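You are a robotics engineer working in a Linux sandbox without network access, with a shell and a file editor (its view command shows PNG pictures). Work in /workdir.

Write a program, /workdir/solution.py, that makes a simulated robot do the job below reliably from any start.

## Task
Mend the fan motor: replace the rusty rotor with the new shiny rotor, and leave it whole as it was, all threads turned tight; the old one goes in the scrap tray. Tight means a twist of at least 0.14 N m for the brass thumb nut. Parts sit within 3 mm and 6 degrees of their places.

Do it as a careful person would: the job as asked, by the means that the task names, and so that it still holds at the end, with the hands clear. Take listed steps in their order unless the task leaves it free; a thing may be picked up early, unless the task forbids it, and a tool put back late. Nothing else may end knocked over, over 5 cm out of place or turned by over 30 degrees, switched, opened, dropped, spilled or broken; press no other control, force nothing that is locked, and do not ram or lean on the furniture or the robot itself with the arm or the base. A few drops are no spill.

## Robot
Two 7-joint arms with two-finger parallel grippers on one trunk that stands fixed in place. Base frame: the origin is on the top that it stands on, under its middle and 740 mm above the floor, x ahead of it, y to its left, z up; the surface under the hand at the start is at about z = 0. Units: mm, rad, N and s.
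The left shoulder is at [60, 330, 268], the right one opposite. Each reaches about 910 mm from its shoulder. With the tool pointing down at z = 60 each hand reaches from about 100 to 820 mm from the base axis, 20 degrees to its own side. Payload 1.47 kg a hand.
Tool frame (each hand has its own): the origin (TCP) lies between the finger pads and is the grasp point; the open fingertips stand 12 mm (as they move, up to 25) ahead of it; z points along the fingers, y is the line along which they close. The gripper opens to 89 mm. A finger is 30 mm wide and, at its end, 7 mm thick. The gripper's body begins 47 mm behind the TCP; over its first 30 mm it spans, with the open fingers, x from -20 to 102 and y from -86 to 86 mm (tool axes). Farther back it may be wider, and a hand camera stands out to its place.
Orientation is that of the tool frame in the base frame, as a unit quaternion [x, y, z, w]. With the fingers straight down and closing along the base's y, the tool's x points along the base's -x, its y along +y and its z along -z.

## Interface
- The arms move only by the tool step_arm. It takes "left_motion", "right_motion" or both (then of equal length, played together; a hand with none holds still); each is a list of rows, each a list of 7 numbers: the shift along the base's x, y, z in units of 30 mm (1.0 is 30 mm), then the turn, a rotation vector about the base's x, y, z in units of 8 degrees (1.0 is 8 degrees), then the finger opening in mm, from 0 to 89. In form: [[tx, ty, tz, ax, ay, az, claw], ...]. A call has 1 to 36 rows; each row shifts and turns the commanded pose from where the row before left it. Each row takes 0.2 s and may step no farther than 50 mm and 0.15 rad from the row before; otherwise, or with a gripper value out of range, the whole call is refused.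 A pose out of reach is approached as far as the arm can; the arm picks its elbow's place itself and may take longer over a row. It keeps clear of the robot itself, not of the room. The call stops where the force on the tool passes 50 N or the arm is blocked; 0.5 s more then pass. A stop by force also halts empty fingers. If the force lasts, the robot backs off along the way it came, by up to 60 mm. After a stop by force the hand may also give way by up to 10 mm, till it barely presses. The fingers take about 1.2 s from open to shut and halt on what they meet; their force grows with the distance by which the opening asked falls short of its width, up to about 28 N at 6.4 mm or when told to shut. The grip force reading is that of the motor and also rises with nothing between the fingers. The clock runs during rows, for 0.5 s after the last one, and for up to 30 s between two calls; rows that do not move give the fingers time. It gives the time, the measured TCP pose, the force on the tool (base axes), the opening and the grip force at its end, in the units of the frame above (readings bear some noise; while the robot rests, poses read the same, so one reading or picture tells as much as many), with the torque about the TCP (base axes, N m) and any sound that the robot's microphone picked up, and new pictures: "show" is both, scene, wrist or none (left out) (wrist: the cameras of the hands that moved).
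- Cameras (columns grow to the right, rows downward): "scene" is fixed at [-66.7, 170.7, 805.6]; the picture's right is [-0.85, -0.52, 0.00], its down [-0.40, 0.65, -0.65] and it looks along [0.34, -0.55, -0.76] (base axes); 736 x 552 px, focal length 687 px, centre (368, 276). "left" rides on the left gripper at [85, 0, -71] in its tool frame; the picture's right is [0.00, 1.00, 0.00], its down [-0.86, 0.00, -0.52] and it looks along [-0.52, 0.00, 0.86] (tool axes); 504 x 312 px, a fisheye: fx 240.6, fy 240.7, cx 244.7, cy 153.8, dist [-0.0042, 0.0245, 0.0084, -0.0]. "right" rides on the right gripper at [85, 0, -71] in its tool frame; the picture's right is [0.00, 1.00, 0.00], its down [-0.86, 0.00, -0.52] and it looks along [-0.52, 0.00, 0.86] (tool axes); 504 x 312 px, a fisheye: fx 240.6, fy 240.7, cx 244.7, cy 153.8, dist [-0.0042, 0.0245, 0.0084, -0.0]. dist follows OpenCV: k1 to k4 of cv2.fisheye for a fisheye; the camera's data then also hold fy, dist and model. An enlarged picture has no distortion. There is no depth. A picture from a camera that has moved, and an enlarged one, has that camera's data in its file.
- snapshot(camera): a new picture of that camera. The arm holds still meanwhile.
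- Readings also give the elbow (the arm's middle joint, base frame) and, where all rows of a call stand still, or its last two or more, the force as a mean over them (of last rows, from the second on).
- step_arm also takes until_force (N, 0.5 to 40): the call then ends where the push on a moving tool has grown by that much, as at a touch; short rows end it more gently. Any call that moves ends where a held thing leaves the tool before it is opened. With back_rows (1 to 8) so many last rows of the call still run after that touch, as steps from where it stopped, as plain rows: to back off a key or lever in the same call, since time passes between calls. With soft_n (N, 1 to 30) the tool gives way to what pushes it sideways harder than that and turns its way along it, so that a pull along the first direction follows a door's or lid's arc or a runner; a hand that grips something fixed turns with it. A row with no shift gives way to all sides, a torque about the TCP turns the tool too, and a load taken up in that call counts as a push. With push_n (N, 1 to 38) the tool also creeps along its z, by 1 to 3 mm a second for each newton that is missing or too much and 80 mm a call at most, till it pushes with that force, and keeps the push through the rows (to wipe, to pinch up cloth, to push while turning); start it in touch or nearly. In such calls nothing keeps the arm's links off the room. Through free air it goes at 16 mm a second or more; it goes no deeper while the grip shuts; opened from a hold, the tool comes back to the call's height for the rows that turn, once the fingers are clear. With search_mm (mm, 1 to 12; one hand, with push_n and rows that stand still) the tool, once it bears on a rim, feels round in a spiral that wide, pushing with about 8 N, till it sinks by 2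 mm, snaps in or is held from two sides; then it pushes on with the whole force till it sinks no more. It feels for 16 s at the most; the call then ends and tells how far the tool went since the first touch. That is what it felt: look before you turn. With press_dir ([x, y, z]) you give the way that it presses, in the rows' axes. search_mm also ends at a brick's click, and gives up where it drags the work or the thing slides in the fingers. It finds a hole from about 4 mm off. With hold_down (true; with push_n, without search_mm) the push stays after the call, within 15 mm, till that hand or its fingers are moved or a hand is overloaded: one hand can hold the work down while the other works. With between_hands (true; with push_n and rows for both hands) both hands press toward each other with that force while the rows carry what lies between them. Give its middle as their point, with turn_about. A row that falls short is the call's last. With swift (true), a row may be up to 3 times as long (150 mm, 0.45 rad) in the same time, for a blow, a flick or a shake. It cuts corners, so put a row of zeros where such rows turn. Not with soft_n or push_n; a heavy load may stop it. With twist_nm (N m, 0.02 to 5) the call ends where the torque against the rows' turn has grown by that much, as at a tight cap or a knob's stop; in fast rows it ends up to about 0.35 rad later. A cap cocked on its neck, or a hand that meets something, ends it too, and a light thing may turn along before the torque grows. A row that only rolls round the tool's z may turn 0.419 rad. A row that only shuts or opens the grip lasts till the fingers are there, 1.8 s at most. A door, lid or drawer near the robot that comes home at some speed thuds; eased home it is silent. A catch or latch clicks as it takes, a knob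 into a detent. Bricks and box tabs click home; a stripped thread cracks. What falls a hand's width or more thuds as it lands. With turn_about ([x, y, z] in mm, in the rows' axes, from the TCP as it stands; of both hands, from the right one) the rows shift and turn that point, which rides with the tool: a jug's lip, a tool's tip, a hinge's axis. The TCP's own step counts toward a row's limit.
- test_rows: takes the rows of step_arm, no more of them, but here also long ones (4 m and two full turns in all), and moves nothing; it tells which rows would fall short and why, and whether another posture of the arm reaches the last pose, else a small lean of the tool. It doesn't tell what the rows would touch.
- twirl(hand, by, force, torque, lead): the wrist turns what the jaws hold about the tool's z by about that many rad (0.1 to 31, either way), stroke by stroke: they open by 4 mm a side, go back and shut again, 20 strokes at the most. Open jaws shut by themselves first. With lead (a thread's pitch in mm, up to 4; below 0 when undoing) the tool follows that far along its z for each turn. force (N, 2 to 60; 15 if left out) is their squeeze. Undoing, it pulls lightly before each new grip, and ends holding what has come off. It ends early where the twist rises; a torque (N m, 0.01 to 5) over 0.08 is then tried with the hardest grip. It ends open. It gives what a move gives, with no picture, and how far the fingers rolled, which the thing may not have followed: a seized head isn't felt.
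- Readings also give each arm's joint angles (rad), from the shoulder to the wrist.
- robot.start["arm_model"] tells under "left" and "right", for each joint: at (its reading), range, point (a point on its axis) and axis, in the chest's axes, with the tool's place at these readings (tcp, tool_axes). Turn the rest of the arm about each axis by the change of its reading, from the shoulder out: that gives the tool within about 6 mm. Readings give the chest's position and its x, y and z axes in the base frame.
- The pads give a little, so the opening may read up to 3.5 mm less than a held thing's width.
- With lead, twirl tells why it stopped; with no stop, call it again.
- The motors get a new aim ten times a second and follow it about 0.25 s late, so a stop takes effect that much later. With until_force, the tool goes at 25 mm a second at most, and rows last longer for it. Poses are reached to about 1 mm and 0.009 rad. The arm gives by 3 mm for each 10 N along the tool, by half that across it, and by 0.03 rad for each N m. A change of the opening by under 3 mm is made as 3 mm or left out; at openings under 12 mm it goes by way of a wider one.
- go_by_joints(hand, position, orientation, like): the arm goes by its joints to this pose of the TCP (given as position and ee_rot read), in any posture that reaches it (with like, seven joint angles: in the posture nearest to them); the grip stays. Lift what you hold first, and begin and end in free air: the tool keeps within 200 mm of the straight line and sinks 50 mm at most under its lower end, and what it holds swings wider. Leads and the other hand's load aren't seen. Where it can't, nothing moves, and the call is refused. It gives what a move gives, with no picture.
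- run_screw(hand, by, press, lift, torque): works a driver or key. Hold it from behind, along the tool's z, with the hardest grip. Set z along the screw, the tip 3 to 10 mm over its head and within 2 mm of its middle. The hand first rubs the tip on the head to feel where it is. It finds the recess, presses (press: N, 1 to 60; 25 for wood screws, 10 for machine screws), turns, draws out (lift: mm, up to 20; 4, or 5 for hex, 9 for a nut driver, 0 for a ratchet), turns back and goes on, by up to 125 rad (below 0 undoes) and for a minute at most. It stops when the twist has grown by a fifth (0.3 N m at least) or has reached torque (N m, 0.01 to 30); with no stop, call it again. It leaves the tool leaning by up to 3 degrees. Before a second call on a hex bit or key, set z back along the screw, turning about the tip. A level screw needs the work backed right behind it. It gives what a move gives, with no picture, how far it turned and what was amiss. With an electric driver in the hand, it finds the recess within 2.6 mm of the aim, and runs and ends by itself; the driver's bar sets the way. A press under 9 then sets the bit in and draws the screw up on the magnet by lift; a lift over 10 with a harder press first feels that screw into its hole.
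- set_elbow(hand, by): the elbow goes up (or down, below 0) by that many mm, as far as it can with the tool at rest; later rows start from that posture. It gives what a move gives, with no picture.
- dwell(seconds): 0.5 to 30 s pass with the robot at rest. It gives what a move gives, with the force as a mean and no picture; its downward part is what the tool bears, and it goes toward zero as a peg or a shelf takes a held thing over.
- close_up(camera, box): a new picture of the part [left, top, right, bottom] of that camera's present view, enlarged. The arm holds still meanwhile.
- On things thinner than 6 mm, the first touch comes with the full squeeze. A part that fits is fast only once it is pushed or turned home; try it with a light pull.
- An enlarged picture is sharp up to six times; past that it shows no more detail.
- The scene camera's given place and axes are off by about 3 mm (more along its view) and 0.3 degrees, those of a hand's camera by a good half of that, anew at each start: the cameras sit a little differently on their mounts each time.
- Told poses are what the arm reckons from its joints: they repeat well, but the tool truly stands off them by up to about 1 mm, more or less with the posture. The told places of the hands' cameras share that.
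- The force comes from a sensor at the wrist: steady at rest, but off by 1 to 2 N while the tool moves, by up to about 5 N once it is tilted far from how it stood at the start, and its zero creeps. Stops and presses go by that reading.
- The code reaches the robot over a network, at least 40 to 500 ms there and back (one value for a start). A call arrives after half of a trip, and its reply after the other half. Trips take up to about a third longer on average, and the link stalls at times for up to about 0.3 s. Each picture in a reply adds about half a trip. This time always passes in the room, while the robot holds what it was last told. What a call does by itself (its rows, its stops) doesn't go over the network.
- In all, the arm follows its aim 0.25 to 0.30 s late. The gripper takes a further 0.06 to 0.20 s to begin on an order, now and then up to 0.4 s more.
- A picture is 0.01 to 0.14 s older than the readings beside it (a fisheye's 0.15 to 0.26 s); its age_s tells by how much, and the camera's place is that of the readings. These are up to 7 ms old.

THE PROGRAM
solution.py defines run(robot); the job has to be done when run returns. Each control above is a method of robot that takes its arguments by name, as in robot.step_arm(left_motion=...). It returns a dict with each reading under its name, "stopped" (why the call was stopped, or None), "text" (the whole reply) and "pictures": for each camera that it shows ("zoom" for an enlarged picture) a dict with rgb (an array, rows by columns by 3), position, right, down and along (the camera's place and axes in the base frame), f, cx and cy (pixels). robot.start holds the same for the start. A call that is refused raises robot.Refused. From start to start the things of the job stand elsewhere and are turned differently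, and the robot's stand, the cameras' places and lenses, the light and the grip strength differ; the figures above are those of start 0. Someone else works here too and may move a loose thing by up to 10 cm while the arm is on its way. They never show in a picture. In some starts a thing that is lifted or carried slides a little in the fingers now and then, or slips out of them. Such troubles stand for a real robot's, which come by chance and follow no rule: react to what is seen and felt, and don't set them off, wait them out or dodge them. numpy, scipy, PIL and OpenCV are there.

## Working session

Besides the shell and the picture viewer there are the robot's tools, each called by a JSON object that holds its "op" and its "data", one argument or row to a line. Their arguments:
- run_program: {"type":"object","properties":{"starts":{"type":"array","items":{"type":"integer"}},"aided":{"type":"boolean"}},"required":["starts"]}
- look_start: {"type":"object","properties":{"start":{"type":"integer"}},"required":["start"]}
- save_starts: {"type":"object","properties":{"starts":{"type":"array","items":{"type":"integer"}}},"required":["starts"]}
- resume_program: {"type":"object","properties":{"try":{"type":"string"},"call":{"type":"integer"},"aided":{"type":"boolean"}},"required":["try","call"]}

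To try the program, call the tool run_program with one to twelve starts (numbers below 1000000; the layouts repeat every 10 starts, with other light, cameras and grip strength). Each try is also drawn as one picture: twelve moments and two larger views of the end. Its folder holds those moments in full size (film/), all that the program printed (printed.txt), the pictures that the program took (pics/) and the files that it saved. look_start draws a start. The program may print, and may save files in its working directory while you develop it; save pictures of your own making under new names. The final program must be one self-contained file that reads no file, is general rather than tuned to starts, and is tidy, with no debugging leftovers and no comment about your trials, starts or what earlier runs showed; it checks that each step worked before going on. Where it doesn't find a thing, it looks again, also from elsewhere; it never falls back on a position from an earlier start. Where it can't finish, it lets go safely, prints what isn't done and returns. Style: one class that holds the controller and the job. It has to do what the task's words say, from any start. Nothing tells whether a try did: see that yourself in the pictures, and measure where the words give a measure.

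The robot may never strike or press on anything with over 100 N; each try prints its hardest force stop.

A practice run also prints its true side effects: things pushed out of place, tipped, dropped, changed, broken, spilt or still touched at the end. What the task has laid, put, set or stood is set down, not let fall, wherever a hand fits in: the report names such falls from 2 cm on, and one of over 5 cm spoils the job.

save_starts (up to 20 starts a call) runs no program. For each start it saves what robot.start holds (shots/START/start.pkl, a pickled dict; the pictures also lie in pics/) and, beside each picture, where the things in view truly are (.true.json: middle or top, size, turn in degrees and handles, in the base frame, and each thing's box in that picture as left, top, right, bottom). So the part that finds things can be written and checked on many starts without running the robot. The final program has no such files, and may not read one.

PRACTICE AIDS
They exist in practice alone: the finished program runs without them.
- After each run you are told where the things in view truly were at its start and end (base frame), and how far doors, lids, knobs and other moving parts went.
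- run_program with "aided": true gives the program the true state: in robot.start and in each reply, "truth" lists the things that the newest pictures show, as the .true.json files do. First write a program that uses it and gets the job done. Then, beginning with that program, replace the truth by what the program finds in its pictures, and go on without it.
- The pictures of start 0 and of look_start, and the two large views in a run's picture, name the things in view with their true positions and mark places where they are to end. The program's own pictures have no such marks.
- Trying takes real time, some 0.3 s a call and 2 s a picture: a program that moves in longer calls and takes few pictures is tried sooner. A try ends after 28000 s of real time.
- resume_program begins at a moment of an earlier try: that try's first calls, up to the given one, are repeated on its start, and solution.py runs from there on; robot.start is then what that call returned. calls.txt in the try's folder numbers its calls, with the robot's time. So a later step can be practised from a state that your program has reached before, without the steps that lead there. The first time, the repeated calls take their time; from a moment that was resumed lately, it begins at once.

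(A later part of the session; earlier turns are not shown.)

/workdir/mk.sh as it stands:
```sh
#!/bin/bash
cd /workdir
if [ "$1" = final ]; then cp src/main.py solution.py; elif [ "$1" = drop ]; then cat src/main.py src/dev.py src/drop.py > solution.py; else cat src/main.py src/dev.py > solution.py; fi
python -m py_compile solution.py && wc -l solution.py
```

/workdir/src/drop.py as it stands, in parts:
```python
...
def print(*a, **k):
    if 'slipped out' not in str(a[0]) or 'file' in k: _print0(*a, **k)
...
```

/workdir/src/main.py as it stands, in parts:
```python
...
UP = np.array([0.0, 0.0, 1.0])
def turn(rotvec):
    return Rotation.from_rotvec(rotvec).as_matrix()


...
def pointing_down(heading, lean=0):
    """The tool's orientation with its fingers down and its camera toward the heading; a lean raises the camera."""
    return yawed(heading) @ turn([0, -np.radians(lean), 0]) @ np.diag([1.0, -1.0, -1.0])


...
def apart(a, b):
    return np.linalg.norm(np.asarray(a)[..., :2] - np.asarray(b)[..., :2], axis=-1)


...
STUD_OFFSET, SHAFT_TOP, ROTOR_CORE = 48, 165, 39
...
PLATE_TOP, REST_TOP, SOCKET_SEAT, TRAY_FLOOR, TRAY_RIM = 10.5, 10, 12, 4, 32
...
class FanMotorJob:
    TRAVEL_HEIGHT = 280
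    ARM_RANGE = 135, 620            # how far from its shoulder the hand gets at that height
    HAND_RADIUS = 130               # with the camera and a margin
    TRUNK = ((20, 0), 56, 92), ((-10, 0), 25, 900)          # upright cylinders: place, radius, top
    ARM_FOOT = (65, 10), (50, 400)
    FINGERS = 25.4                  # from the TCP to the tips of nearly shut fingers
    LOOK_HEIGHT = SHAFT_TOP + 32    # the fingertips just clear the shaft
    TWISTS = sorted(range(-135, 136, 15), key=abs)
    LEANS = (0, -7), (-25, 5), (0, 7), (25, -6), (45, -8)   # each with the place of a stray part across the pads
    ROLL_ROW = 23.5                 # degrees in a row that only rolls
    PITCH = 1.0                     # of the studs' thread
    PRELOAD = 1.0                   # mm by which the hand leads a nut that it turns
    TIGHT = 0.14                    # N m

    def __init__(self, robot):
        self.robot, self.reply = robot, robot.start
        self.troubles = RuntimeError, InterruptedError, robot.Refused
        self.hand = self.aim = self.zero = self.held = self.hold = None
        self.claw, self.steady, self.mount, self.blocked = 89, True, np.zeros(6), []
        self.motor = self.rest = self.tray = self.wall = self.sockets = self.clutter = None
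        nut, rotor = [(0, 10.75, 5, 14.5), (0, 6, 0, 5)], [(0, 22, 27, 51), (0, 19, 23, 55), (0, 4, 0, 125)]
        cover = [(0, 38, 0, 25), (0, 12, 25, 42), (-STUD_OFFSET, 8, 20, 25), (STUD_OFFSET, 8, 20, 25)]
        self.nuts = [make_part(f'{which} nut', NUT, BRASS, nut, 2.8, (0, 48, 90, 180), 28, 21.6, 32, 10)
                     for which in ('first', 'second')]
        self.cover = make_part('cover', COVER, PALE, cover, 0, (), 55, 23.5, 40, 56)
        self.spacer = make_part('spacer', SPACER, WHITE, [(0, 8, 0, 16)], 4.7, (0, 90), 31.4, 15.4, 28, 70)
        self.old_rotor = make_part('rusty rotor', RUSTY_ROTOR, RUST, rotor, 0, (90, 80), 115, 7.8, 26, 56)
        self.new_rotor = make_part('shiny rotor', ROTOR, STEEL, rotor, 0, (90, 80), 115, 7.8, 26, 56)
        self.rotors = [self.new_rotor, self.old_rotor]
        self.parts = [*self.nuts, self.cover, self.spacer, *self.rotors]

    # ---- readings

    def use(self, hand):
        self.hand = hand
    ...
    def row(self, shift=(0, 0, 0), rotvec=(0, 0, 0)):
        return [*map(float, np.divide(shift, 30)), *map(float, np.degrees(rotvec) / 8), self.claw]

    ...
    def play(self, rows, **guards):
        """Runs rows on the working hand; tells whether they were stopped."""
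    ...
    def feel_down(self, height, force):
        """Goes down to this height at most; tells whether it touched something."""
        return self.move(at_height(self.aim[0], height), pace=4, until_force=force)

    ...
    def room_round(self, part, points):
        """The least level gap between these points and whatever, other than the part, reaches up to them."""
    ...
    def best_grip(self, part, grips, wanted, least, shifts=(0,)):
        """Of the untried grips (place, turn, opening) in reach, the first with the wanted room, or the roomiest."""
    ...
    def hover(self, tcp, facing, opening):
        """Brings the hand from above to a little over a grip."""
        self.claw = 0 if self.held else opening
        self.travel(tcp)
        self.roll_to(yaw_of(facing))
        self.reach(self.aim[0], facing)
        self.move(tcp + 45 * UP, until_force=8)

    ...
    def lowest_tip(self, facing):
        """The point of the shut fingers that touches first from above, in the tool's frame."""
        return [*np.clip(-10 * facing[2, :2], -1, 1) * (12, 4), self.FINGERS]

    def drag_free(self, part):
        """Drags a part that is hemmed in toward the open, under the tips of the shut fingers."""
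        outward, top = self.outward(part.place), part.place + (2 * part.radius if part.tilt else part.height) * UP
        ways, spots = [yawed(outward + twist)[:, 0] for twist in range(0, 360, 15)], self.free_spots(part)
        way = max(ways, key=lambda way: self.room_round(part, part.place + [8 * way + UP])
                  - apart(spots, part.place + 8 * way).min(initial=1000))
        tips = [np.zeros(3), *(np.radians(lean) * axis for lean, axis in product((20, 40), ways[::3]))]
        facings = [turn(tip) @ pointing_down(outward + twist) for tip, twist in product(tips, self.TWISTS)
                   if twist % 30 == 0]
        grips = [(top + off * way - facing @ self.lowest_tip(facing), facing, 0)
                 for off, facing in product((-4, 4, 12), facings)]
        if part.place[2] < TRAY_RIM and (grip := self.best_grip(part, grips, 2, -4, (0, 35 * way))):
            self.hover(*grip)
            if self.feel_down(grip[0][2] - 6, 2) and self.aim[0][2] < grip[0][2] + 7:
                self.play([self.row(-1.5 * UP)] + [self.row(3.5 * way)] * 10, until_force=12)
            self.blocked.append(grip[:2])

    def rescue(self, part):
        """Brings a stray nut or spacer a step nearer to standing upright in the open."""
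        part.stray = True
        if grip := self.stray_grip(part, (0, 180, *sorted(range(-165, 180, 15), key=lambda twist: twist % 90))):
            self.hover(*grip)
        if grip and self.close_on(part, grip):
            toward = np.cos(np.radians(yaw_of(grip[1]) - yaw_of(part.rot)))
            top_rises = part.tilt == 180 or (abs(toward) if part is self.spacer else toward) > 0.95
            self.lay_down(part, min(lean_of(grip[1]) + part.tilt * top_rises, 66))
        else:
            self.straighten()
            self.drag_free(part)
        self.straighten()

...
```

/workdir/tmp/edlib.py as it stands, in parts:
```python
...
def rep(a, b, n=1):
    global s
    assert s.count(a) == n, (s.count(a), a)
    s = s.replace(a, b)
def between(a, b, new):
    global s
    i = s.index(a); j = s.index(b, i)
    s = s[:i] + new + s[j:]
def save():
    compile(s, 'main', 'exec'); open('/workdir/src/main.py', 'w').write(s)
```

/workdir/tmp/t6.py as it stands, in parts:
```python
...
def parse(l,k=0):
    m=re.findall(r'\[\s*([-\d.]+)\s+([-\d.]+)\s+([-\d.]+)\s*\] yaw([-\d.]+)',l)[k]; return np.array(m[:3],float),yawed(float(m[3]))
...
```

```bash
cd /workdir/tmp && cat > e93.py <<'P'
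from edlib import *
between('''        way = max(ways, key=lambda way: self.room_round''', '''    def rescue(self, part):''', '''        tips = [np.zeros(3), *(np.radians(lean) * axis for lean, axis in product((20, 40), ways[::3]))]
        facings = [turn(tip) @ pointing_down(outward + twist) for tip, twist in product(tips, self.TWISTS)
                   if twist % 30 == 0]
        ways.sort(key=lambda way: apart(spots, part.place + 8 * way).min(initial=1000)
                  - self.room_round(part, part.place + [8 * way + UP]))
        for way in ways[:14:2] if part.place[2] < TRAY_RIM else ():
            grips = [(top + off * way - facing @ self.lowest_tip(facing), facing, 0)
                     for off, facing in product((-4, 4, 12), facings)]
            if grip := self.best_grip(part, grips, 2, -4, (0, 35 * way)):
                self.hover(*grip)
                if self.feel_down(grip[0][2] - 6, 2) and self.aim[0][2] < grip[0][2] + 7:
                    self.play([self.row(-1.5 * UP)] + [self.row(3.5 * way)] * 10, until_force=12)
                self.blocked.append(grip[:2])
                return

''')
rep('''    TRAVEL_HEIGHT = 280
    ARM_RANGE = 135, 620            # how far from its shoulder the hand gets at that height
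    HAND_RADIUS = 130               # with the camera and a margin
    TRUNK = ((20, 0), 56, 92), ((-10, 0), 25, 900)          # upright cylinders: place, radius, top
    ARM_FOOT = (65, 10), (50, 400)
    FINGERS = 25.4                  # from the TCP to the tips of nearly shut fingers
    LOOK_HEIGHT = SHAFT_TOP + 32    # the fingertips just clear the shaft
    TWISTS = sorted(range(-135, 136, 15), key=abs)
    LEANS = (0, -7), (-25, 5), (0, 7), (25, -6), (45, -8)   # each with the place of a stray part across the pads
    ROLL_ROW = 23.5                 # degrees in a row that only rolls
    PITCH = 1.0                     # of the studs' thread
    PRELOAD = 1.0                   # mm by which the hand leads a nut that it turns
    TIGHT = 0.14                    # N m
''','''    TIGHT = 0.14                    # N m
    PITCH = 1.0                     # of the studs' thread
    PRELOAD = 1.0                   # mm by which the hand leads a nut that it turns
    ROLL_ROW = 23.5                 # degrees in a row that only rolls
    FINGERS = 25.4                  # from the TCP to the tips of nearly shut fingers
    HAND_RADIUS = 130               # with the camera and a margin
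    LOOK_HEIGHT = SHAFT_TOP + 32    # the fingertips just clear the shaft
    TRAVEL_HEIGHT = 280             # a held rotor clears the studs
    ARM_RANGE = 135, 620            # how far from its shoulder the hand gets at that height

    TRUNK = ((20, 0), 56, 92), ((-10, 0), 25, 900)          # upright cylinders: place, radius, top
    ARM_FOOT = (65, 10), (50, 400)                          # the same under each shoulder: radius, top
    TWISTS = sorted(range(-135, 136, 15), key=abs)          # of the wrist, the easiest first
    LEANS = (0, -7), (-25, 5), (0, 7), (25, -6), (45, -8)   # each with the place of a stray part across the pads
''')
save()
P
cat edlib.py; python e93.py; cd ..; grep -n "def drag_free" -A22 src/main.py; cat mkres.py tmp/x8.py; head -3 runs/054_start173/log.txt | cut -c1-150; sed -n 108,116p runs/051_start173/calls.txt | cut -c1-120
```

```text
s = open('/workdir/src/main.py').read()
def rep(a, b, n=1):
    global s
    assert s.count(a) == n, (s.count(a), a)
    s = s.replace(a, b)
def between(a, b, new):
    global s
    i = s.index(a); j = s.index(b, i)
    s = s[:i] + new + s[j:]
def save():
    compile(s, 'main', 'exec'); open('/workdir/src/main.py', 'w').write(s)
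1115:    def drag_free(self, part):
1116-        """Drags a part that is hemmed in toward the open, under the tips of the shut fingers."""
1117-        outward, top = self.outward(part.place), part.place + (2 * part.radius if part.tilt else part.height) * UP
1118-        ways, spots = [yawed(outward + twist)[:, 0] for twist in range(0, 360, 15)], self.free_spots(part)
1119-        tips = [np.zeros(3), *(np.radians(lean) * axis for lean, axis in product((20, 40), ways[::3]))]
1120-        facings = [turn(tip) @ pointing_down(outward + twist) for tip, twist in product(tips, self.TWISTS)
1121-                   if twist % 30 == 0]
1122-        ways.sort(key=lambda way: apart(spots, part.place + 8 * way).min(initial=1000)
1123-                  - self.room_round(part, part.place + [8 * way + UP]))
1124-        for way in ways[:14:2] if part.place[2] < TRAY_RIM else ():
1125-            grips = [(top + off * way - facing @ self.lowest_tip(facing), facing, 0)
1126-                     for off, facing in product((-4, 4, 12), facings)]
1127-            if grip := self.best_grip(part, grips, 2, -4, (0, 35 * way)):
1128-                self.hover(*grip)
1129-                if self.feel_down(grip[0][2] - 6, 2) and self.aim[0][2] < grip[0][2] + 7:
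1130-                    self.play([self.row(-1.5 * UP)] + [self.row(3.5 * way)] * 10, until_force=12)
1131-                self.blocked.append(grip[:2])
1132-                return
1133-
1134-    def rescue(self, part):
1135-        """Brings a stray nut or spacer a step nearer to standing upright in the open."""
1136-        part.stray = True
1137-        if grip := self.stray_grip(part, (0, 180, *sorted(range(-165, 180, 15), key=lambda twist: twist % 90))):
"""mkres.py RUN  |  mkres.py experiment.py RUN:CALL ... : builds solution.py that resumes with the job's state at those calls"""
import sys, pickle, zlib, base64
if len(sys.argv) < 3: print(' '.join('%d:%s(%s)' % k for k in pickle.load(open(f'runs/{sys.argv[1]}/states.pkl', 'rb'))[0])); sys.exit()
out = []
for a in sys.argv[2:]:
    run, n = a.split(':'); n = int(n)
    states, start = pickle.load(open(f'runs/{run}/states.pkl', 'rb'))
    key = [k for k in states if k[0] == n][0]
    refused = k = 0
    for l in open(f'runs/{run}/log.txt'):
        w = l.split()
        if w and w[0].isdigit(): k = int(w[0])
        if 'REFUSED' in l and k < n: refused += 1
    t = [float(l.split()[1]) for l in open(f'runs/{run}/calls.txt') if l.split()[0] == str(n)][0]
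    out.append((t, n, states[key], start)); print(run, key, 'call', n, t)
blob = base64.b64encode(zlib.compress(pickle.dumps(out), 9))
open('solution.py', 'w').write(open('src/main.py').read() + open('src/dev.py').read() + f'_RESUME = {blob!r}\n' + open(sys.argv[1]).read())

def _exp(self):
    part = self.held
    self.recover()
    try: self.persist(self.take_off, part)
    except self.troubles as e: print(e)
    self.let_go()
FanMotorJob.run = _exp
        T fan motor body (184,-150,63,-67,0)
        T shiny rotor (251,100,75,-87,0)
        T motor end cover (184,-150,111,-67,0)
108 221.3 s step_arm
109 223.0 s step_arm
110 224.4 s step_arm
111 225.3 s step_arm
112 228.4 s go_by_joints
113 229.5 s dwell
114 229.6 s close_up
115 231.1 s step_arm
116 231.2 s test_rows
```

```bash
cd /workdir && python mkres.py tmp/x8.py 051_start173:108
```

```text
051_start173 (108, 'recover', '') call 108 221.3
```

{"op": "resume_program", "data": {
  "try": "051_start173",
  "call": 108,
  "aided": true
}}

```text
start 173: the program ran to its end; ended at 576 s after 181 calls; force stops 0; side effects: none; picture: runs/057_start173/film.png
truly, at the start (base frame, mm): fan motor body middle [185.0, -146.0, 63.0], turned -70.0 degrees; shiny rotor middle [251.0, 100.0, 75.0], turned -87.0 degrees; motor end cover middle [185.0, -146.0, 111.0], turned -70.0 degrees; brass thumb nut middle [168.0, -101.0, 122.0], turned -70.0 degrees; brass thumb nut middle [201.0, -191.0, 122.0], turned -70.0 degrees; rusty rotor middle [185.0, -146.0, 103.0], turned -70.0 degrees; scrap tray top [192.0, -399.0, 4.0], turned -89.0 degrees; fan motor leaflet middle [430.0, -140.0, 133.0], turned -96.0 degrees; scrap tray middle [192.0, -399.0, 16.0], turned -89.0 degrees; motor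 parts rest middle [192.0, 152.0, 15.0], turned -87.0 degrees
truly, at the end (base frame, mm): fan motor body middle [184.0, -150.0, 63.0], turned -67.0 degrees; shiny rotor middle [251.0, 100.0, 75.0], turned -87.0 degrees; motor end cover middle [184.0, -150.0, 111.0], turned -67.0 degrees; brass thumb nut middle [250.0, 11.0, 8.0], turned 107.0 degrees; brass thumb nut middle [159.0, -215.0, 20.0], turned 37.0 degrees; rusty rotor middle [184.0, -150.0, 103.0], turned -67.0 degrees; scrap tray top [192.0, -399.0, 4.0], turned -89.0 degrees; scrap tray middle [192.0, -399.0, 16.0], turned -89.0 degrees; fan motor leaflet middle [430.0, -140.0, 133.0], turned -96.0 degrees; blue work t-shirt middle [481.0, 287.0, 43.0], its own corners (two of the hem, then the upper outer ends) [[596.0, 214.0, 2.0], [487.0, 289.0, 1.0], [518.0, 417.0, 1.0], [485.0, 175.0, 1.0]], the middle of its top edge [366.0, 325.0, 4.0], 14% lying open
the second nut cannot be picked up
calls 289 t 575.6 real 796
```

```bash
cd /workdir && awk '/== drag_free/{c++; p=1} /== locate/{p=0} p&&c<=4' runs/057_start173/log.txt | grep -v 'T fan\|T scrap\|T motor\|T blue' | cut -c1-250 | head -60
```

```text
== drag_free second nut
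   162 test right hand would fall short: row 7 (row 7: the arm would meet the robot's body; short by 172.0 mm and 0.0 rad; another posture of the arm reaches the last pose)
   163 test right hand would fall short: row 7 (row 7: the arm would meet the robot's body; short by 172.0 mm and 0.0 rad; another posture of the arm reaches the last pose)
   164 test every row is in reach
== hover [ 159.95 -228.45   50.54] yaw24.1/tilt40.0 0
   165 go_b t287.9 r115 [ 159.8 -228.   279.8] yaw45.3/tilt0.2 F [ 0.   0.3 -0.8] T [-0.05 -0.02  0.02] op 32.0 0.0 q3 0.01  
   166 step1 t289.3 r117 [ 160.2 -228.5  280.2] yaw24.2/tilt0.2 F [ 0.3  0.2 -0.4] T [-0.02  0.02  0.02] op 0.0 23.0 q3 0.08  
   167 step6 t291.1 r120 [ 160.5 -228.2  280.5] yaw24.0/tilt40.0 F [ 0.3  0.2 -0.3] T [0.   0.03 0.05] op 0.0 22.5 q3 -0.45  
   168 step5 t299.1 r133 [ 159.9 -228.5   95.9] yaw24.1/tilt40.0 F [ 0.   0.6 -0.2] T [-0.04 -0.01  0.06] op 0.0 22.3 q3 -0.69 {'until_force': 8} 
   169 step13 t302.3 r140 [ 159.5 -229.2   53.1] yaw24.1/tilt39.9 F [-0.6  0.2  1. ] T [ 0.   -0.01  0.03] op 0.0 22.9 q3 -0.80 {'until_force': 2} stopped in row 13 (right hand): the force on the tool changed by as much as was asked; the commanded po
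   170 step11 t305.1 r148 [ 161.9 -263.9   51.1] yaw24.0/tilt39.9 F [ 0.1  0.3 -0.1] T [-0.02  0.    0.04] op 0.0 23.0 q3 -0.84 {'until_force': 12} 
        T brass thumb nut (250,11,8,107,0) (160,-221,20,38,0)
   171 step7 t307.2 r151 [ 161.6 -264.2  280.2] yaw23.9/tilt39.6 F [ 0.2  0.2 -0.1] T [-0.02  0.01  0.04] op 0.0 22.5 q3 -0.47  
   172 step6 t309.0 r154 [ 161.4 -264.   280. ] yaw24.4/tilt0.6 F [-0.2  0.2 -0.2] T [-0.04 -0.04  0.02] op 0.0 22.9 q3 0.04  
== make_room second nut [ 159.04 -220.14   10.5 ]
== drag_free second nut
   178 test right hand would fall short: row 7 (row 7: the arm would meet the robot's body; short by 172.0 mm and 0.0 rad; another posture of the arm reaches the last pose)
   179 test right hand would fall short: row 7 (row 7: the arm would meet the robot's body; short by 172.0 mm and 0.0 rad; another posture of the arm reaches the last pose)
   180 test every row is in reach
== hover [ 164.91 -237.53   52.17] yaw137.8/tilt40.0 0
   181 go_b t327.9 r202 [ 164.5 -237.6  279.9] yaw41.3/tilt0.2 F [ 0.2  0.1 -0.3] T [0.   0.01 0.02] op 0.0 22.9 q3 -0.01  
   182 step5 t329.5 r205 [ 165.6 -237.2  279.7] yaw138.1/tilt0.1 F [ 0.1  0.1 -0.3] T [-0.01  0.    0.03] op 0.0 22.2 q3 -0.29  
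   183 step5 t331.1 r209 [ 165.6 -237.1  280.2] yaw138.3/tilt40.1 F [ 0.   0.6 -0.2] T [-0.04 -0.02  0.05] op 0.0 22.6 q3 -0.82  
   184 step5 t339.1 r223 [ 165.5 -237.    97.7] yaw138.3/tilt39.8 F [ 0.   0.1 -0.5] T [0.02 0.02 0.03] op 0.0 22.3 q3 -1.48 {'until_force': 8} 
   185 step13 t342.3 r230 [ 165.4 -237.1   53.9] yaw138.3/tilt39.8 F [ 0.1  0.4 -0.1] T [-0.02  0.    0.05] op 0.0 23.0 q3 -1.69 {'until_force': 2} stopped in row 13 (right hand): the force on the tool changed by as much as was asked; the commanded p
        T brass thumb nut (250,11,8,107,0) (159,-215,20,37,0)
   186 step11 t345.2 r234 [ 167.6 -272.2   52.5] yaw138.3/tilt39.8 F [0.  0.2 0. ] T [-0.02 -0.02  0.03] op 0.0 22.7 q3 -1.66 {'until_force': 12} 
   187 step7 t347.2 r237 [ 167.7 -272.1  279.9] yaw138.2/tilt39.7 F [ 0.2  0.1 -0.3] T [0.   0.   0.03] op 0.0 23.1 q3 -0.82  
   188 step5 t348.8 r239 [ 167.2 -272.2  279.8] yaw138.1/tilt0.5 F [ 0.3  0.1 -0.5] T [-0.01  0.02  0.02] op 0.0 22.8 q3 -0.26  
== make_room second nut [ 159.04 -220.76   10.5 ]
== drag_free second nut
   194 test right hand would fall short: row 7 (row 7: the arm would meet the robot's body; short by 149.0 mm and 0.0 rad; another posture of the arm reaches the last pose)
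   195 step1 t368.2 r284 [ 159.3 -220.6  280. ] yaw47.9/tilt0.1 F [ 0.2  0.2 -0.4] T [-0.03  0.    0.02] op 0.0 22.2 q3 0.01  
== drag_free second nut
   201 test right hand would fall short: row 7 (row 7: the arm would meet the robot's body; short by 172.0 mm and 0.0 rad; another posture of the arm reaches the last pose)
   202 test right hand would fall short: row 7 (row 7: the arm would meet the robot's body; short by 170.0 mm and 0.0 rad; another posture of the arm reaches the last pose)
   203 test right hand would fall short: row 7 (row 7: the arm would meet the robot's body; short by 150.0 mm and 0.0 rad; another posture of the arm reaches the last pose)
   204 step1 t386.7 r330 [ 157.6 -214.   280. ] yaw49.8/tilt0.1 F [ 0.3  0.2 -0.8] T [-0.03  0.02  0.02] op 0.0 22.8 q3 0.01  
```

```bash
cd /workdir && (python -m pyflakes src/main.py 2>&1 | head); awk 'length>120' src/main.py; grep -n "print(\|open(\|truth\|pickle\|#" src/main.py | grep -v "^.*# ----" | cut -c1-150; python - <<'P'
import ast,re
s=open('/workdir/src/main.py').read(); t=ast.parse(s)
names=[n.name for n in ast.walk(t) if isinstance(n,ast.FunctionDef)]
names+=[n.id for n in ast.walk(t) if isinstance(n,ast.Name) and isinstance(n.ctx,ast.Store) and n.id.isupper()]
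print('used once:',[n for n in set(names) if len(re.findall(r'\b'+n+r'\b',s))<2])
P
cp src/main.py src/main_v12.py; ./mk.sh final; md5sum solution.py
```

```text
python3.13: No module named pyflakes
67:# Edge models
114:# Contrasts: weights on the relative red, green and blue inside an edge against outside it.
118:# Ceilings (weights and an offset) let steel stand out against the blue plate too, and rust against shade in the tray.
145:# Vision. A view is a picture with its camera; its mount is the measured error of the camera's
146:# told place and axes.
299:# The job
327:    TIGHT = 0.14                    # N m
328:    PITCH = 1.0                     # of the studs' thread
329:    PRELOAD = 1.0                   # mm by which the hand leads a nut that it turns
330:    ROLL_ROW = 23.5                 # degrees in a row that only rolls
331:    FINGERS = 25.4                  # from the TCP to the tips of nearly shut fingers
332:    HAND_RADIUS = 130               # with the camera and a margin
333:    LOOK_HEIGHT = SHAFT_TOP + 32    # the fingertips just clear the shaft
334:    TRAVEL_HEIGHT = 280             # a held rotor clears the studs
335:    ARM_RANGE = 135, 620            # how far from its shoulder the hand gets at that height
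337:    TRUNK = ((20, 0), 56, 92), ((-10, 0), 25, 900)          # upright cylinders: place, radius, top
338:    ARM_FOOT = (65, 10), (50, 400)                          # the same under each shoulder: radius, top
339:    TWISTS = sorted(range(-135, 136, 15), key=abs)          # of the wrist, the easiest first
340:    LEANS = (0, -7), (-25, 5), (0, 7), (25, -6), (45, -8)   # each with the place of a stray part across the pads
922:        part.tilt %= 180    # which way up it stands shows only from near by
1356:                print(slip)
1387:            print(f'Stopped: {trouble}. Not done:', ', '.join(f'{verb} the {part.name}' for verb, _, part in steps))
used once: ['__init__']
1392 solution.py
c98db4d335b697118b2c5aad5d3277e7  solution.py
```

{"op": "run_program", "data": {
  "starts": [196,197,198,199,200,201,202,203,204,205,206,207],
  "aided": false
}}

```text
start 196: the program ran to its end; ended at 684 s after 369 calls; force stops 0; side effects: none; picture: runs/058_start196/film.png
truly, at the start (base frame, mm): fan motor body middle [252.0, -264.0, 63.0], turned -78.0 degrees; shiny rotor middle [240.0, -85.0, 75.0], turned -90.0 degrees; motor end cover middle [252.0, -264.0, 111.0], turned -78.0 degrees; brass thumb nut middle [242.0, -217.0, 122.0], turned -78.0 degrees; brass thumb nut middle [262.0, -311.0, 122.0], turned -78.0 degrees; rusty rotor middle [252.0, -264.0, 103.0], turned -78.0 degrees; scrap tray top [281.0, -554.0, 4.0], turned -91.0 degrees; fan motor leaflet middle [456.0, -293.0, 133.0], turned -88.0 degrees; blue work t-shirt middle [462.0, 152.0, 43.0], its own corners (two of the hem, then the upper outer ends) [[586.0, 96.0, 2.0], [468.0, 155.0, 1.0], [480.0, 285.0, 1.0], [482.0, 42.0, 1.0]], the middle of its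 top edge [343.0, 174.0, 4.0], 14% lying open; scrap tray middle [281.0, -554.0, 16.0], turned -91.0 degrees; motor parts rest middle [185.0, -30.0, 15.0], turned -90.0 degrees
truly, at the end (base frame, mm): fan motor body middle [252.0, -264.0, 63.0], turned -78.0 degrees; shiny rotor middle [252.0, -264.0, 103.0], turned -124.0 degrees; motor end cover middle [252.0, -263.0, 111.0], turned -78.0 degrees; brass thumb nut middle [242.0, -217.0, 123.0], turned -151.0 degrees; brass thumb nut middle [261.0, -311.0, 123.0], turned -151.0 degrees; rusty rotor middle [282.0, -541.0, 26.0], turned 179.0 degrees; scrap tray top [281.0, -554.0, 4.0], turned -91.0 degrees; fan motor leaflet middle [456.0, -293.0, 133.0], turned -88.0 degrees; motor parts rest middle [185.0, -30.0, 15.0], turned -90.0 degrees; blue work t-shirt middle [462.0, 152.0, 43.0], its own corners (two of the hem, then the upper outer ends) [[586.0, 96.0, 2.0], [468.0, 155.0, 1.0], [480.0, 285.0, 1.0], [482.0, 42.0, 1.0]], the middle of its top edge [343.0, 174.0, 4.0], 14% lying open; scrap tray middle [281.0, -554.0, 16.0], turned -91.0 degrees

start 197: the program ran to its end; ended at 791 s after 406 calls; force stops 0; side effects: none; picture: runs/058_start197/film.png
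truly, at the start (base frame, mm): fan motor body middle [205.0, -322.0, 63.0], turned -78.0 degrees; shiny rotor middle [229.0, -110.0, 75.0], turned -87.0 degrees; motor end cover middle [205.0, -322.0, 111.0], turned -78.0 degrees; brass thumb nut middle [194.0, -275.0, 122.0], turned -78.0 degrees; brass thumb nut middle [215.0, -368.0, 122.0], turned -78.0 degrees; rusty rotor middle [205.0, -322.0, 103.0], turned -78.0 degrees; scrap tray top [202.0, -551.0, 4.0], turned -66.0 degrees; scrap tray middle [202.0, -551.0, 16.0], turned -66.0 degrees; blue work t-shirt middle [473.0, 119.0, 43.0], its own corners (two of the hem, then the upper outer ends) [[592.0, 53.0, 2.0], [479.0, 121.0, 1.0], [501.0, 250.0, 1.0], [484.0, 7.0, 1.0]], the middle of its top edge [355.0, 150.0, 4.0], 14% lying open; motor parts rest middle [171.0, -57.0, 15.0], turned -87.0 degrees; fan motor leaflet middle [470.0, -298.0, 133.0], turned -73.0 degrees
truly, at the end (base frame, mm): fan motor body middle [204.0, -322.0, 63.0], turned -78.0 degrees; shiny rotor middle [204.0, -322.0, 103.0], turned -137.0 degrees; motor end cover middle [205.0, -322.0, 111.0], turned -77.0 degrees; brass thumb nut middle [194.0, -275.0, 123.0], turned -155.0 degrees; brass thumb nut middle [214.0, -369.0, 123.0], turned 155.0 degrees; rusty rotor middle [207.0, -563.0, 26.0], turned -156.0 degrees; scrap tray top [202.0, -551.0, 4.0], turned -66.0 degrees; fan motor leaflet middle [470.0, -298.0, 133.0], turned -73.0 degrees; motor parts rest middle [171.0, -57.0, 15.0], turned -87.0 degrees; scrap tray middle [202.0, -551.0, 16.0], turned -66.0 degrees; blue work t-shirt middle [473.0, 119.0, 43.0], its own corners (two of the hem, then the upper outer ends) [[592.0, 53.0, 2.0], [479.0, 121.0,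 1.0], [501.0, 250.0, 1.0], [484.0, 7.0, 1.0]], the middle of its top edge [355.0, 150.0, 4.0], 14% lying open

start 198: the program ran to its end; ended at 853 s after 495 calls; force stops 0; side effects: none; picture: runs/058_start198/film.png
truly, at the start (base frame, mm): fan motor body middle [232.0, -304.0, 63.0], turned -104.0 degrees; shiny rotor middle [263.0, -70.0, 75.0], turned -77.0 degrees; motor end cover middle [232.0, -304.0, 111.0], turned -104.0 degrees; brass thumb nut middle [243.0, -257.0, 122.0], turned -104.0 degrees; brass thumb nut middle [220.0, -350.0, 122.0], turned -104.0 degrees; rusty rotor middle [232.0, -304.0, 103.0], turned -104.0 degrees; scrap tray top [231.0, -517.0, 4.0], turned -87.0 degrees; blue work t-shirt middle [458.0, 139.0, 43.0], its own corners (two of the hem, then the upper outer ends) [[583.0, 84.0, 2.0], [464.0, 141.0, 1.0], [475.0, 272.0, 1.0], [480.0, 29.0, 1.0]], the middle of its top edge [338.0, 158.0, 4.0], 14% lying open; fan motor leaflet middle [470.0, -291.0, 133.0], turned -81.0 degrees; scrap tray middle [231.0, -517.0, 16.0], turned -87.0 degrees; motor parts rest middle [197.0, -28.0, 15.0], turned -77.0 degrees
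truly, at the end (base frame, mm): fan motor body middle [230.0, -304.0, 63.0], turned -105.0 degrees; shiny rotor middle [230.0, -304.0, 103.0], turned -119.0 degrees; motor end cover middle [230.0, -304.0, 111.0], turned -105.0 degrees; brass thumb nut middle [243.0, -258.0, 123.0], turned 169.0 degrees; brass thumb nut middle [217.0, -350.0, 123.0], turned 171.0 degrees; rusty rotor middle [230.0, -505.0, 26.0], turned -177.0 degrees; scrap tray top [231.0, -517.0, 4.0], turned -87.0 degrees; fan motor leaflet middle [470.0, -291.0, 133.0], turned -81.0 degrees; motor parts rest middle [197.0, -28.0, 15.0], turned -77.0 degrees; scrap tray middle [231.0, -517.0, 16.0], turned -87.0 degrees; blue work t-shirt middle [458.0, 139.0, 43.0], its own corners (two of the hem, then the upper outer ends) [[583.0, 84.0, 2.0], [464.0, 141.0, 1.0], [475.0, 272.0, 1.0], [480.0, 29.0, 1.0]], the middle of its top edge [338.0, 158.0, 4.0], 14% lying open
the cover slipped out of the fingers

start 199: the program ran to its end; ended at 927 s after 533 calls; force stops 0; side effects: none; picture: runs/058_start199/film.png
truly, at the start (base frame, mm): fan motor body middle [226.0, 43.0, 63.0], turned -112.0 degrees; shiny rotor middle [277.0, 247.0, 75.0], turned -92.0 degrees; motor end cover middle [226.0, 43.0, 111.0], turned -112.0 degrees; brass thumb nut middle [245.0, 88.0, 122.0], turned -112.0 degrees; brass thumb nut middle [208.0, -1.0, 122.0], turned -112.0 degrees; rusty rotor middle [226.0, 43.0, 103.0], turned -112.0 degrees; scrap tray top [169.0, -186.0, 4.0], turned -90.0 degrees; fan motor leaflet middle [459.0, 43.0, 133.0], turned -99.0 degrees; blue work t-shirt middle [516.0, 434.0, 43.0], its own corners (two of the hem, then the upper outer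 ends) [[626.0, 354.0, 2.0], [522.0, 435.0, 1.0], [560.0, 561.0, 1.0], [513.0, 322.0, 1.0]], the middle of its top edge [403.0, 479.0, 4.0], 14% lying open; motor parts rest middle [224.0, 305.0, 15.0], turned -92.0 degrees
truly, at the end (base frame, mm): fan motor body middle [226.0, 45.0, 63.0], turned -111.0 degrees; shiny rotor middle [226.0, 45.0, 103.0], turned -132.0 degrees; motor end cover middle [226.0, 44.0, 111.0], turned -111.0 degrees; brass thumb nut middle [243.0, 89.0, 123.0], turned 64.0 degrees; brass thumb nut middle [208.0, 0.0, 123.0], turned -136.0 degrees; rusty rotor middle [168.0, -173.0, 26.0], turned 180.0 degrees; scrap tray top [169.0, -186.0, 4.0], turned -90.0 degrees; fan motor leaflet middle [459.0, 43.0, 133.0], turned -99.0 degrees; motor parts rest middle [224.0, 305.0, 15.0], turned -92.0 degrees; scrap tray middle [169.0, -186.0, 16.0], turned -90.0 degrees
the first nut slipped out of the fingers
the cover slipped out of the fingers

start 200: the program ran to its end; ended at 727 s after 365 calls; force stops 0; side effects: none; picture: runs/058_start200/film.png
truly, at the start (base frame, mm): fan motor body middle [207.0, -288.0, 63.0], turned -92.0 degrees; shiny rotor middle [272.0, -86.0, 75.0], turned -88.0 degrees; motor end cover middle [207.0, -288.0, 111.0], turned -92.0 degrees; brass thumb nut middle [209.0, -241.0, 122.0], turned -92.0 degrees; brass thumb nut middle [206.0, -336.0, 122.0], turned -92.0 degrees; rusty rotor middle [207.0, -288.0, 103.0], turned -92.0 degrees; scrap tray top [231.0, -563.0, 4.0], turned -109.0 degrees; scrap tray middle [231.0, -563.0, 16.0], turned -109.0 degrees; blue work t-shirt middle [464.0, 145.0, 43.0], its own corners (two of the hem, then the upper outer ends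) [[587.0, 86.0, 2.0], [471.0, 148.0, 1.0], [486.0, 278.0, 1.0], [481.0, 35.0, 1.0]], the middle of its top edge [345.0, 170.0, 4.0], 14% lying open; motor parts rest middle [215.0, -34.0, 15.0], turned -88.0 degrees; fan motor leaflet middle [473.0, -287.0, 133.0], turned -84.0 degrees
truly, at the end (base frame, mm): fan motor body middle [207.0, -288.0, 63.0], turned -92.0 degrees; shiny rotor middle [208.0, -288.0, 103.0], turned -121.0 degrees; motor end cover middle [208.0, -288.0, 111.0], turned -92.0 degrees; brass thumb nut middle [209.0, -240.0, 123.0], turned -171.0 degrees; brass thumb nut middle [205.0, -336.0, 123.0], turned -177.0 degrees; rusty rotor middle [235.0, -551.0, 26.0], turned 161.0 degrees; scrap tray top [231.0, -563.0, 4.0], turned -109.0 degrees; fan motor leaflet middle [473.0, -287.0, 133.0], turned -84.0 degrees; motor parts rest middle [215.0, -34.0, 15.0], turned -88.0 degrees; scrap tray middle [231.0, -563.0, 16.0], turned -109.0 degrees; blue work t-shirt middle [464.0, 145.0, 43.0], its own corners (two of the hem, then the upper outer ends) [[587.0, 86.0, 2.0], [471.0, 148.0, 1.0], [486.0, 278.0, 1.0], [481.0, 35.0, 1.0]], the middle of its top edge [345.0, 170.0, 4.0], 14% lying open

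start 201: the program ran to its end; ended at 662 s after 372 calls; force stops 0; side effects: none; picture: runs/058_start201/film.png
truly, at the start (base frame, mm): fan motor body middle [189.0, -61.0, 63.0], turned -91.0 degrees; shiny rotor middle [203.0, 101.0, 75.0], turned -85.0 degrees; motor end cover middle [189.0, -61.0, 111.0], turned -91.0 degrees; brass thumb nut middle [191.0, -13.0, 122.0], turned -91.0 degrees; brass thumb nut middle [188.0, -109.0, 122.0], turned -91.0 degrees; rusty rotor middle [189.0, -61.0, 103.0], turned -91.0 degrees; scrap tray top [250.0, -376.0, 4.0], turned -84.0 degrees; fan motor leaflet middle [422.0, -18.0, 133.0], turned -80.0 degrees; scrap tray middle [250.0, -376.0, 16.0], turned -84.0 degrees
truly, at the end (base frame, mm): fan motor body middle [189.0, -61.0, 63.0], turned -91.0 degrees; shiny rotor middle [189.0, -61.0, 103.0], turned -92.0 degrees; motor end cover middle [189.0, -61.0, 111.0], turned -91.0 degrees; brass thumb nut middle [190.0, -13.0, 123.0], turned -169.0 degrees; brass thumb nut middle [188.0, -109.0, 123.0], turned -167.0 degrees; rusty rotor middle [243.0, -363.0, 26.0], turned -173.0 degrees; scrap tray top [250.0, -376.0, 4.0], turned -84.0 degrees; fan motor leaflet middle [422.0, -18.0, 133.0], turned -80.0 degrees; motor parts rest middle [143.0, 151.0, 15.0], turned -85.0 degrees; blue work t-shirt middle [436.0, 358.0, 43.0], its own corners (two of the hem, then the upper outer ends) [[560.0, 302.0, 2.0], [442.0, 360.0, 1.0], [454.0, 491.0, 1.0], [456.0, 247.0, 1.0]], the middle of its top edge [316.0, 379.0, 4.0], 14% lying open

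start 202: the program ran to its end; ended at 773 s after 411 calls; force stops 0; side effects: none; picture: runs/058_start202/film.png
truly, at the start (base frame, mm): fan motor body middle [261.0, -281.0, 63.0], turned -86.0 degrees; shiny rotor middle [268.0, -54.0, 75.0], turned -76.0 degrees; motor end cover middle [261.0, -281.0, 111.0], turned -86.0 degrees; brass thumb nut middle [258.0, -234.0, 122.0], turned -86.0 degrees; brass thumb nut middle [265.0, -329.0, 122.0], turned -86.0 degrees; rusty rotor middle [261.0, -281.0, 103.0], turned -86.0 degrees; scrap tray top [269.0, -518.0, 4.0], turned -81.0 degrees; scrap tray middle [269.0, -518.0, 16.0], turned -81.0 degrees; fan motor leaflet middle [465.0, -229.0, 133.0], turned -82.0 degrees; motor parts rest middle [201.0, -15.0, 15.0], turned -76.0 degrees; blue work t-shirt middle [457.0, 137.0, 43.0], its own corners (two of the hem, then the upper outer ends) [[582.0, 83.0, 2.0], [463.0, 140.0, 1.0], [474.0, 271.0, 1.0], [478.0, 27.0, 1.0]], the middle of its top edge [338.0, 157.0, 4.0], 14% lying open
truly, at the end (base frame, mm): fan motor body middle [261.0, -282.0, 63.0], turned -86.0 degrees; shiny rotor middle [261.0, -282.0, 103.0], turned -115.0 degrees; motor end cover middle [261.0, -282.0, 111.0], turned -87.0 degrees; brass thumb nut middle [258.0, -234.0, 123.0], turned 179.0 degrees; brass thumb nut middle [265.0, -330.0, 123.0], turned 178.0 degrees; rusty rotor middle [267.0, -504.0, 26.0], turned -171.0 degrees; scrap tray top [269.0, -518.0, 4.0], turned -81.0 degrees; fan motor leaflet middle [465.0, -229.0, 133.0], turned -82.0 degrees; motor parts rest middle [201.0, -15.0, 15.0], turned -76.0 degrees; scrap tray middle [269.0, -518.0, 16.0], turned -81.0 degrees; blue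 work t-shirt middle [457.0, 137.0, 43.0], its own corners (two of the hem, then the upper outer ends) [[582.0, 83.0, 2.0], [463.0, 140.0, 1.0], [474.0, 271.0, 1.0], [478.0, 27.0, 1.0]], the middle of its top edge [338.0, 157.0, 4.0], 14% lying open

start 203: the program ran to its end; ended at 724 s after 375 calls; force stops 0; side effects: none; picture: runs/058_start203/film.png
truly, at the start (base frame, mm): fan motor body middle [185.0, -146.0, 63.0], turned -70.0 degrees; shiny rotor middle [251.0, 100.0, 75.0], turned -87.0 degrees; motor end cover middle [185.0, -146.0, 111.0], turned -70.0 degrees; brass thumb nut middle [168.0, -101.0, 122.0], turned -70.0 degrees; brass thumb nut middle [201.0, -191.0, 122.0], turned -70.0 degrees; rusty rotor middle [185.0, -146.0, 103.0], turned -70.0 degrees; scrap tray top [192.0, -399.0, 4.0], turned -89.0 degrees; fan motor leaflet middle [430.0, -140.0, 133.0], turned -96.0 degrees; motor parts rest middle [192.0, 152.0, 15.0], turned -87.0 degrees; blue work t-shirt middle [481.0, 287.0, 43.0], its own corners (two of the hem, then the upper outer ends) [[596.0, 214.0, 2.0], [487.0, 289.0, 1.0], [518.0, 417.0, 1.0], [485.0, 175.0, 1.0]], the middle of its top edge [366.0, 325.0, 4.0], 14% lying open
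truly, at the end (base frame, mm): fan motor body middle [185.0, -146.0, 63.0], turned -70.0 degrees; shiny rotor middle [185.0, -146.0, 103.0], turned -98.0 degrees; motor end cover middle [185.0, -146.0, 111.0], turned -70.0 degrees; brass thumb nut middle [168.0, -101.0, 123.0], turned 84.0 degrees; brass thumb nut middle [201.0, -191.0, 123.0], turned 135.0 degrees; rusty rotor middle [192.0, -412.0, 26.0], turned -179.0 degrees; scrap tray top [192.0, -399.0, 4.0], turned -89.0 degrees; fan motor leaflet middle [430.0, -140.0, 133.0], turned -96.0 degrees; motor parts rest middle [192.0, 152.0, 15.0], turned -87.0 degrees; scrap tray middle [192.0, -399.0, 16.0], turned -89.0 degrees; blue work t-shirt middle [481.0, 287.0, 43.0], its own corners (two of the hem, then the upper outer ends) [[596.0, 214.0, 2.0], [487.0, 289.0, 1.0], [518.0, 417.0, 1.0], [485.0, 175.0, 1.0]], the middle of its top edge [366.0, 325.0, 4.0], 14% lying open

start 204: the program ran to its end; ended at 861 s after 443 calls; force stops 0; side effects: none; picture: runs/058_start204/film.png
truly, at the start (base frame, mm): fan motor body middle [219.0, 93.0, 63.0], turned -84.0 degrees; shiny rotor middle [286.0, 328.0, 75.0], turned -94.0 degrees; motor end cover middle [219.0, 93.0, 111.0], turned -84.0 degrees; brass thumb nut middle [214.0, 141.0, 122.0], turned -84.0 degrees; brass thumb nut middle [225.0, 45.0, 122.0], turned -84.0 degrees; rusty rotor middle [219.0, 93.0, 103.0], turned -84.0 degrees; scrap tray top [186.0, -169.0, 4.0], turned -93.0 degrees; fan motor leaflet middle [451.0, 85.0, 133.0], turned -94.0 degrees; motor parts rest middle [235.0, 387.0, 15.0], turned -94.0 degrees; blue work t-shirt middle [518.0, 467.0, 43.0], its own corners (two of the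 hem, then the upper outer ends) [[629.0, 387.0, 2.0], [525.0, 468.0, 1.0], [562.0, 594.0, 1.0], [516.0, 355.0, 1.0]], the middle of its top edge [405.0, 511.0, 4.0], 14% lying open; scrap tray middle [186.0, -169.0, 16.0], turned -93.0 degrees
truly, at the end (base frame, mm): fan motor body middle [219.0, 93.0, 63.0], turned -83.0 degrees; shiny rotor middle [219.0, 93.0, 103.0], turned -150.0 degrees; motor end cover middle [219.0, 93.0, 111.0], turned -83.0 degrees; brass thumb nut middle [213.0, 141.0, 123.0], turned -171.0 degrees; brass thumb nut middle [225.0, 46.0, 123.0], turned -149.0 degrees; rusty rotor middle [181.0, -193.0, 26.0], turned -1.0 degrees; scrap tray top [186.0, -172.0, 4.0], turned -93.0 degrees; fan motor leaflet middle [451.0, 85.0, 133.0], turned -94.0 degrees; motor parts rest middle [235.0, 388.0, 15.0], turned -94.0 degrees; scrap tray middle [186.0, -172.0, 16.0], turned -93.0 degrees
the rusty rotor slipped out of the fingers

start 205: the program ran to its end; ended at 668 s after 377 calls; force stops 0; side effects: none; picture: runs/058_start205/film.png
truly, at the start (base frame, mm): fan motor body middle [210.0, -261.0, 63.0], turned -92.0 degrees; shiny rotor middle [257.0, -70.0, 75.0], turned -70.0 degrees; motor end cover middle [210.0, -261.0, 111.0], turned -92.0 degrees; brass thumb nut middle [212.0, -213.0, 122.0], turned -92.0 degrees; brass thumb nut middle [209.0, -309.0, 122.0], turned -92.0 degrees; rusty rotor middle [210.0, -261.0, 103.0], turned -92.0 degrees; scrap tray top [253.0, -564.0, 4.0], turned -86.0 degrees; scrap tray middle [253.0, -564.0, 16.0], turned -86.0 degrees; fan motor leaflet middle [485.0, -229.0, 133.0], turned -87.0 degrees; blue work t-shirt middle [443.0, 166.0, 43.0],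 its own corners (two of the hem, then the upper outer ends) [[568.0, 113.0, 2.0], [449.0, 169.0, 1.0], [458.0, 300.0, 1.0], [466.0, 56.0, 1.0]], the middle of its top edge [323.0, 185.0, 4.0], 14% lying open; motor parts rest middle [186.0, -37.0, 15.0], turned -70.0 degrees
truly, at the end (base frame, mm): fan motor body middle [210.0, -261.0, 63.0], turned -92.0 degrees; shiny rotor middle [210.0, -261.0, 103.0], turned -99.0 degrees; motor end cover middle [210.0, -261.0, 111.0], turned -92.0 degrees; brass thumb nut middle [212.0, -213.0, 123.0], turned 11.0 degrees; brass thumb nut middle [208.0, -309.0, 123.0], turned -169.0 degrees; rusty rotor middle [252.0, -550.0, 26.0], turned -176.0 degrees; scrap tray top [253.0, -564.0, 4.0], turned -86.0 degrees; motor parts rest middle [186.0, -37.0, 15.0], turned -70.0 degrees; fan motor leaflet middle [485.0, -229.0, 133.0], turned -87.0 degrees; blue work t-shirt middle [443.0, 166.0, 43.0], its own corners (two of the hem, then the upper outer ends) [[568.0, 113.0, 2.0], [449.0, 169.0, 1.0], [458.0, 300.0, 1.0], [466.0, 56.0, 1.0]], the middle of its top edge [323.0, 185.0, 3.0], 14% lying open; scrap tray middle [253.0, -564.0, 16.0], turned -86.0 degrees

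start 206: the program ran to its end; ended at 672 s after 375 calls; force stops 0; side effects: none; picture: runs/058_start206/film.png
truly, at the start (base frame, mm): fan motor body middle [252.0, -264.0, 63.0], turned -78.0 degrees; shiny rotor middle [240.0, -85.0, 75.0], turned -90.0 degrees; motor end cover middle [252.0, -264.0, 111.0], turned -78.0 degrees; brass thumb nut middle [242.0, -217.0, 122.0], turned -78.0 degrees; brass thumb nut middle [262.0, -311.0, 122.0], turned -78.0 degrees; rusty rotor middle [252.0, -264.0, 103.0], turned -78.0 degrees; scrap tray top [281.0, -554.0, 4.0], turned -91.0 degrees; fan motor leaflet middle [456.0, -293.0, 133.0], turned -88.0 degrees; blue work t-shirt middle [462.0, 152.0, 43.0], its own corners (two of the hem, then the upper outer ends) [[586.0, 96.0, 2.0], [468.0, 155.0, 1.0], [480.0, 285.0, 1.0], [482.0, 42.0, 1.0]], the middle of its top edge [343.0, 174.0, 4.0], 14% lying open; scrap tray middle [281.0, -554.0, 16.0], turned -91.0 degrees; motor parts rest middle [185.0, -30.0, 15.0], turned -90.0 degrees
truly, at the end (base frame, mm): fan motor body middle [252.0, -264.0, 63.0], turned -78.0 degrees; shiny rotor middle [252.0, -264.0, 103.0], turned -125.0 degrees; motor end cover middle [252.0, -264.0, 111.0], turned -78.0 degrees; brass thumb nut middle [242.0, -217.0, 123.0], turned -154.0 degrees; brass thumb nut middle [262.0, -311.0, 123.0], turned -173.0 degrees; rusty rotor middle [281.0, -541.0, 26.0], turned 178.0 degrees; scrap tray top [281.0, -554.0, 4.0], turned -91.0 degrees; fan motor leaflet middle [456.0, -293.0, 133.0], turned -88.0 degrees; motor parts rest middle [185.0, -30.0, 15.0], turned -90.0 degrees; blue work t-shirt middle [462.0, 152.0, 43.0], its own corners (two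 of the hem, then the upper outer ends) [[586.0, 96.0, 2.0], [468.0, 155.0, 1.0], [480.0, 285.0, 1.0], [482.0, 42.0, 1.0]], the middle of its top edge [343.0, 174.0, 4.0], 14% lying open; scrap tray middle [281.0, -554.0, 16.0], turned -91.0 degrees

start 207: the program ran to its end; ended at 679 s after 384 calls; force stops 0; side effects: none; picture: runs/058_start207/film.png
truly, at the start (base frame, mm): fan motor body middle [205.0, -322.0, 63.0], turned -78.0 degrees; shiny rotor middle [229.0, -110.0, 75.0], turned -87.0 degrees; motor end cover middle [205.0, -322.0, 111.0], turned -78.0 degrees; brass thumb nut middle [194.0, -275.0, 122.0], turned -78.0 degrees; brass thumb nut middle [215.0, -368.0, 122.0], turned -78.0 degrees; rusty rotor middle [205.0, -322.0, 103.0], turned -78.0 degrees; scrap tray top [202.0, -551.0, 4.0], turned -66.0 degrees; fan motor leaflet middle [470.0, -298.0, 133.0], turned -73.0 degrees; blue work t-shirt middle [473.0, 119.0, 43.0], its own corners (two of the hem, then the upper outer ends) [[592.0, 53.0, 2.0], [479.0, 121.0, 1.0], [501.0, 250.0, 1.0], [484.0, 7.0, 1.0]], the middle of its top edge [355.0, 150.0, 4.0], 14% lying open; scrap tray middle [202.0, -551.0, 16.0], turned -66.0 degrees; motor parts rest middle [171.0, -57.0, 15.0], turned -87.0 degrees
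truly, at the end (base frame, mm): fan motor body middle [204.0, -322.0, 63.0], turned -78.0 degrees; shiny rotor middle [205.0, -322.0, 103.0], turned -134.0 degrees; motor end cover middle [204.0, -322.0, 111.0], turned -77.0 degrees; brass thumb nut middle [194.0, -275.0, 123.0], turned -171.0 degrees; brass thumb nut middle [215.0, -369.0, 123.0], turned -157.0 degrees; rusty rotor middle [208.0, -563.0, 26.0], turned -156.0 degrees; scrap tray top [202.0, -551.0, 4.0], turned -66.0 degrees; fan motor leaflet middle [470.0, -298.0, 133.0], turned -73.0 degrees; motor parts rest middle [171.0, -57.0, 15.0], turned -87.0 degrees; scrap tray middle [202.0, -551.0, 16.0], turned -66.0 degrees; blue work t-shirt middle [473.0, 119.0, 43.0], its own corners (two of the hem, then the upper outer ends) [[592.0, 53.0, 2.0], [479.0, 121.0, 1.0], [501.0, 250.0, 1.0], [484.0, 7.0, 1.0]], the middle of its top edge [355.0, 150.0, 4.0], 14% lying open
```

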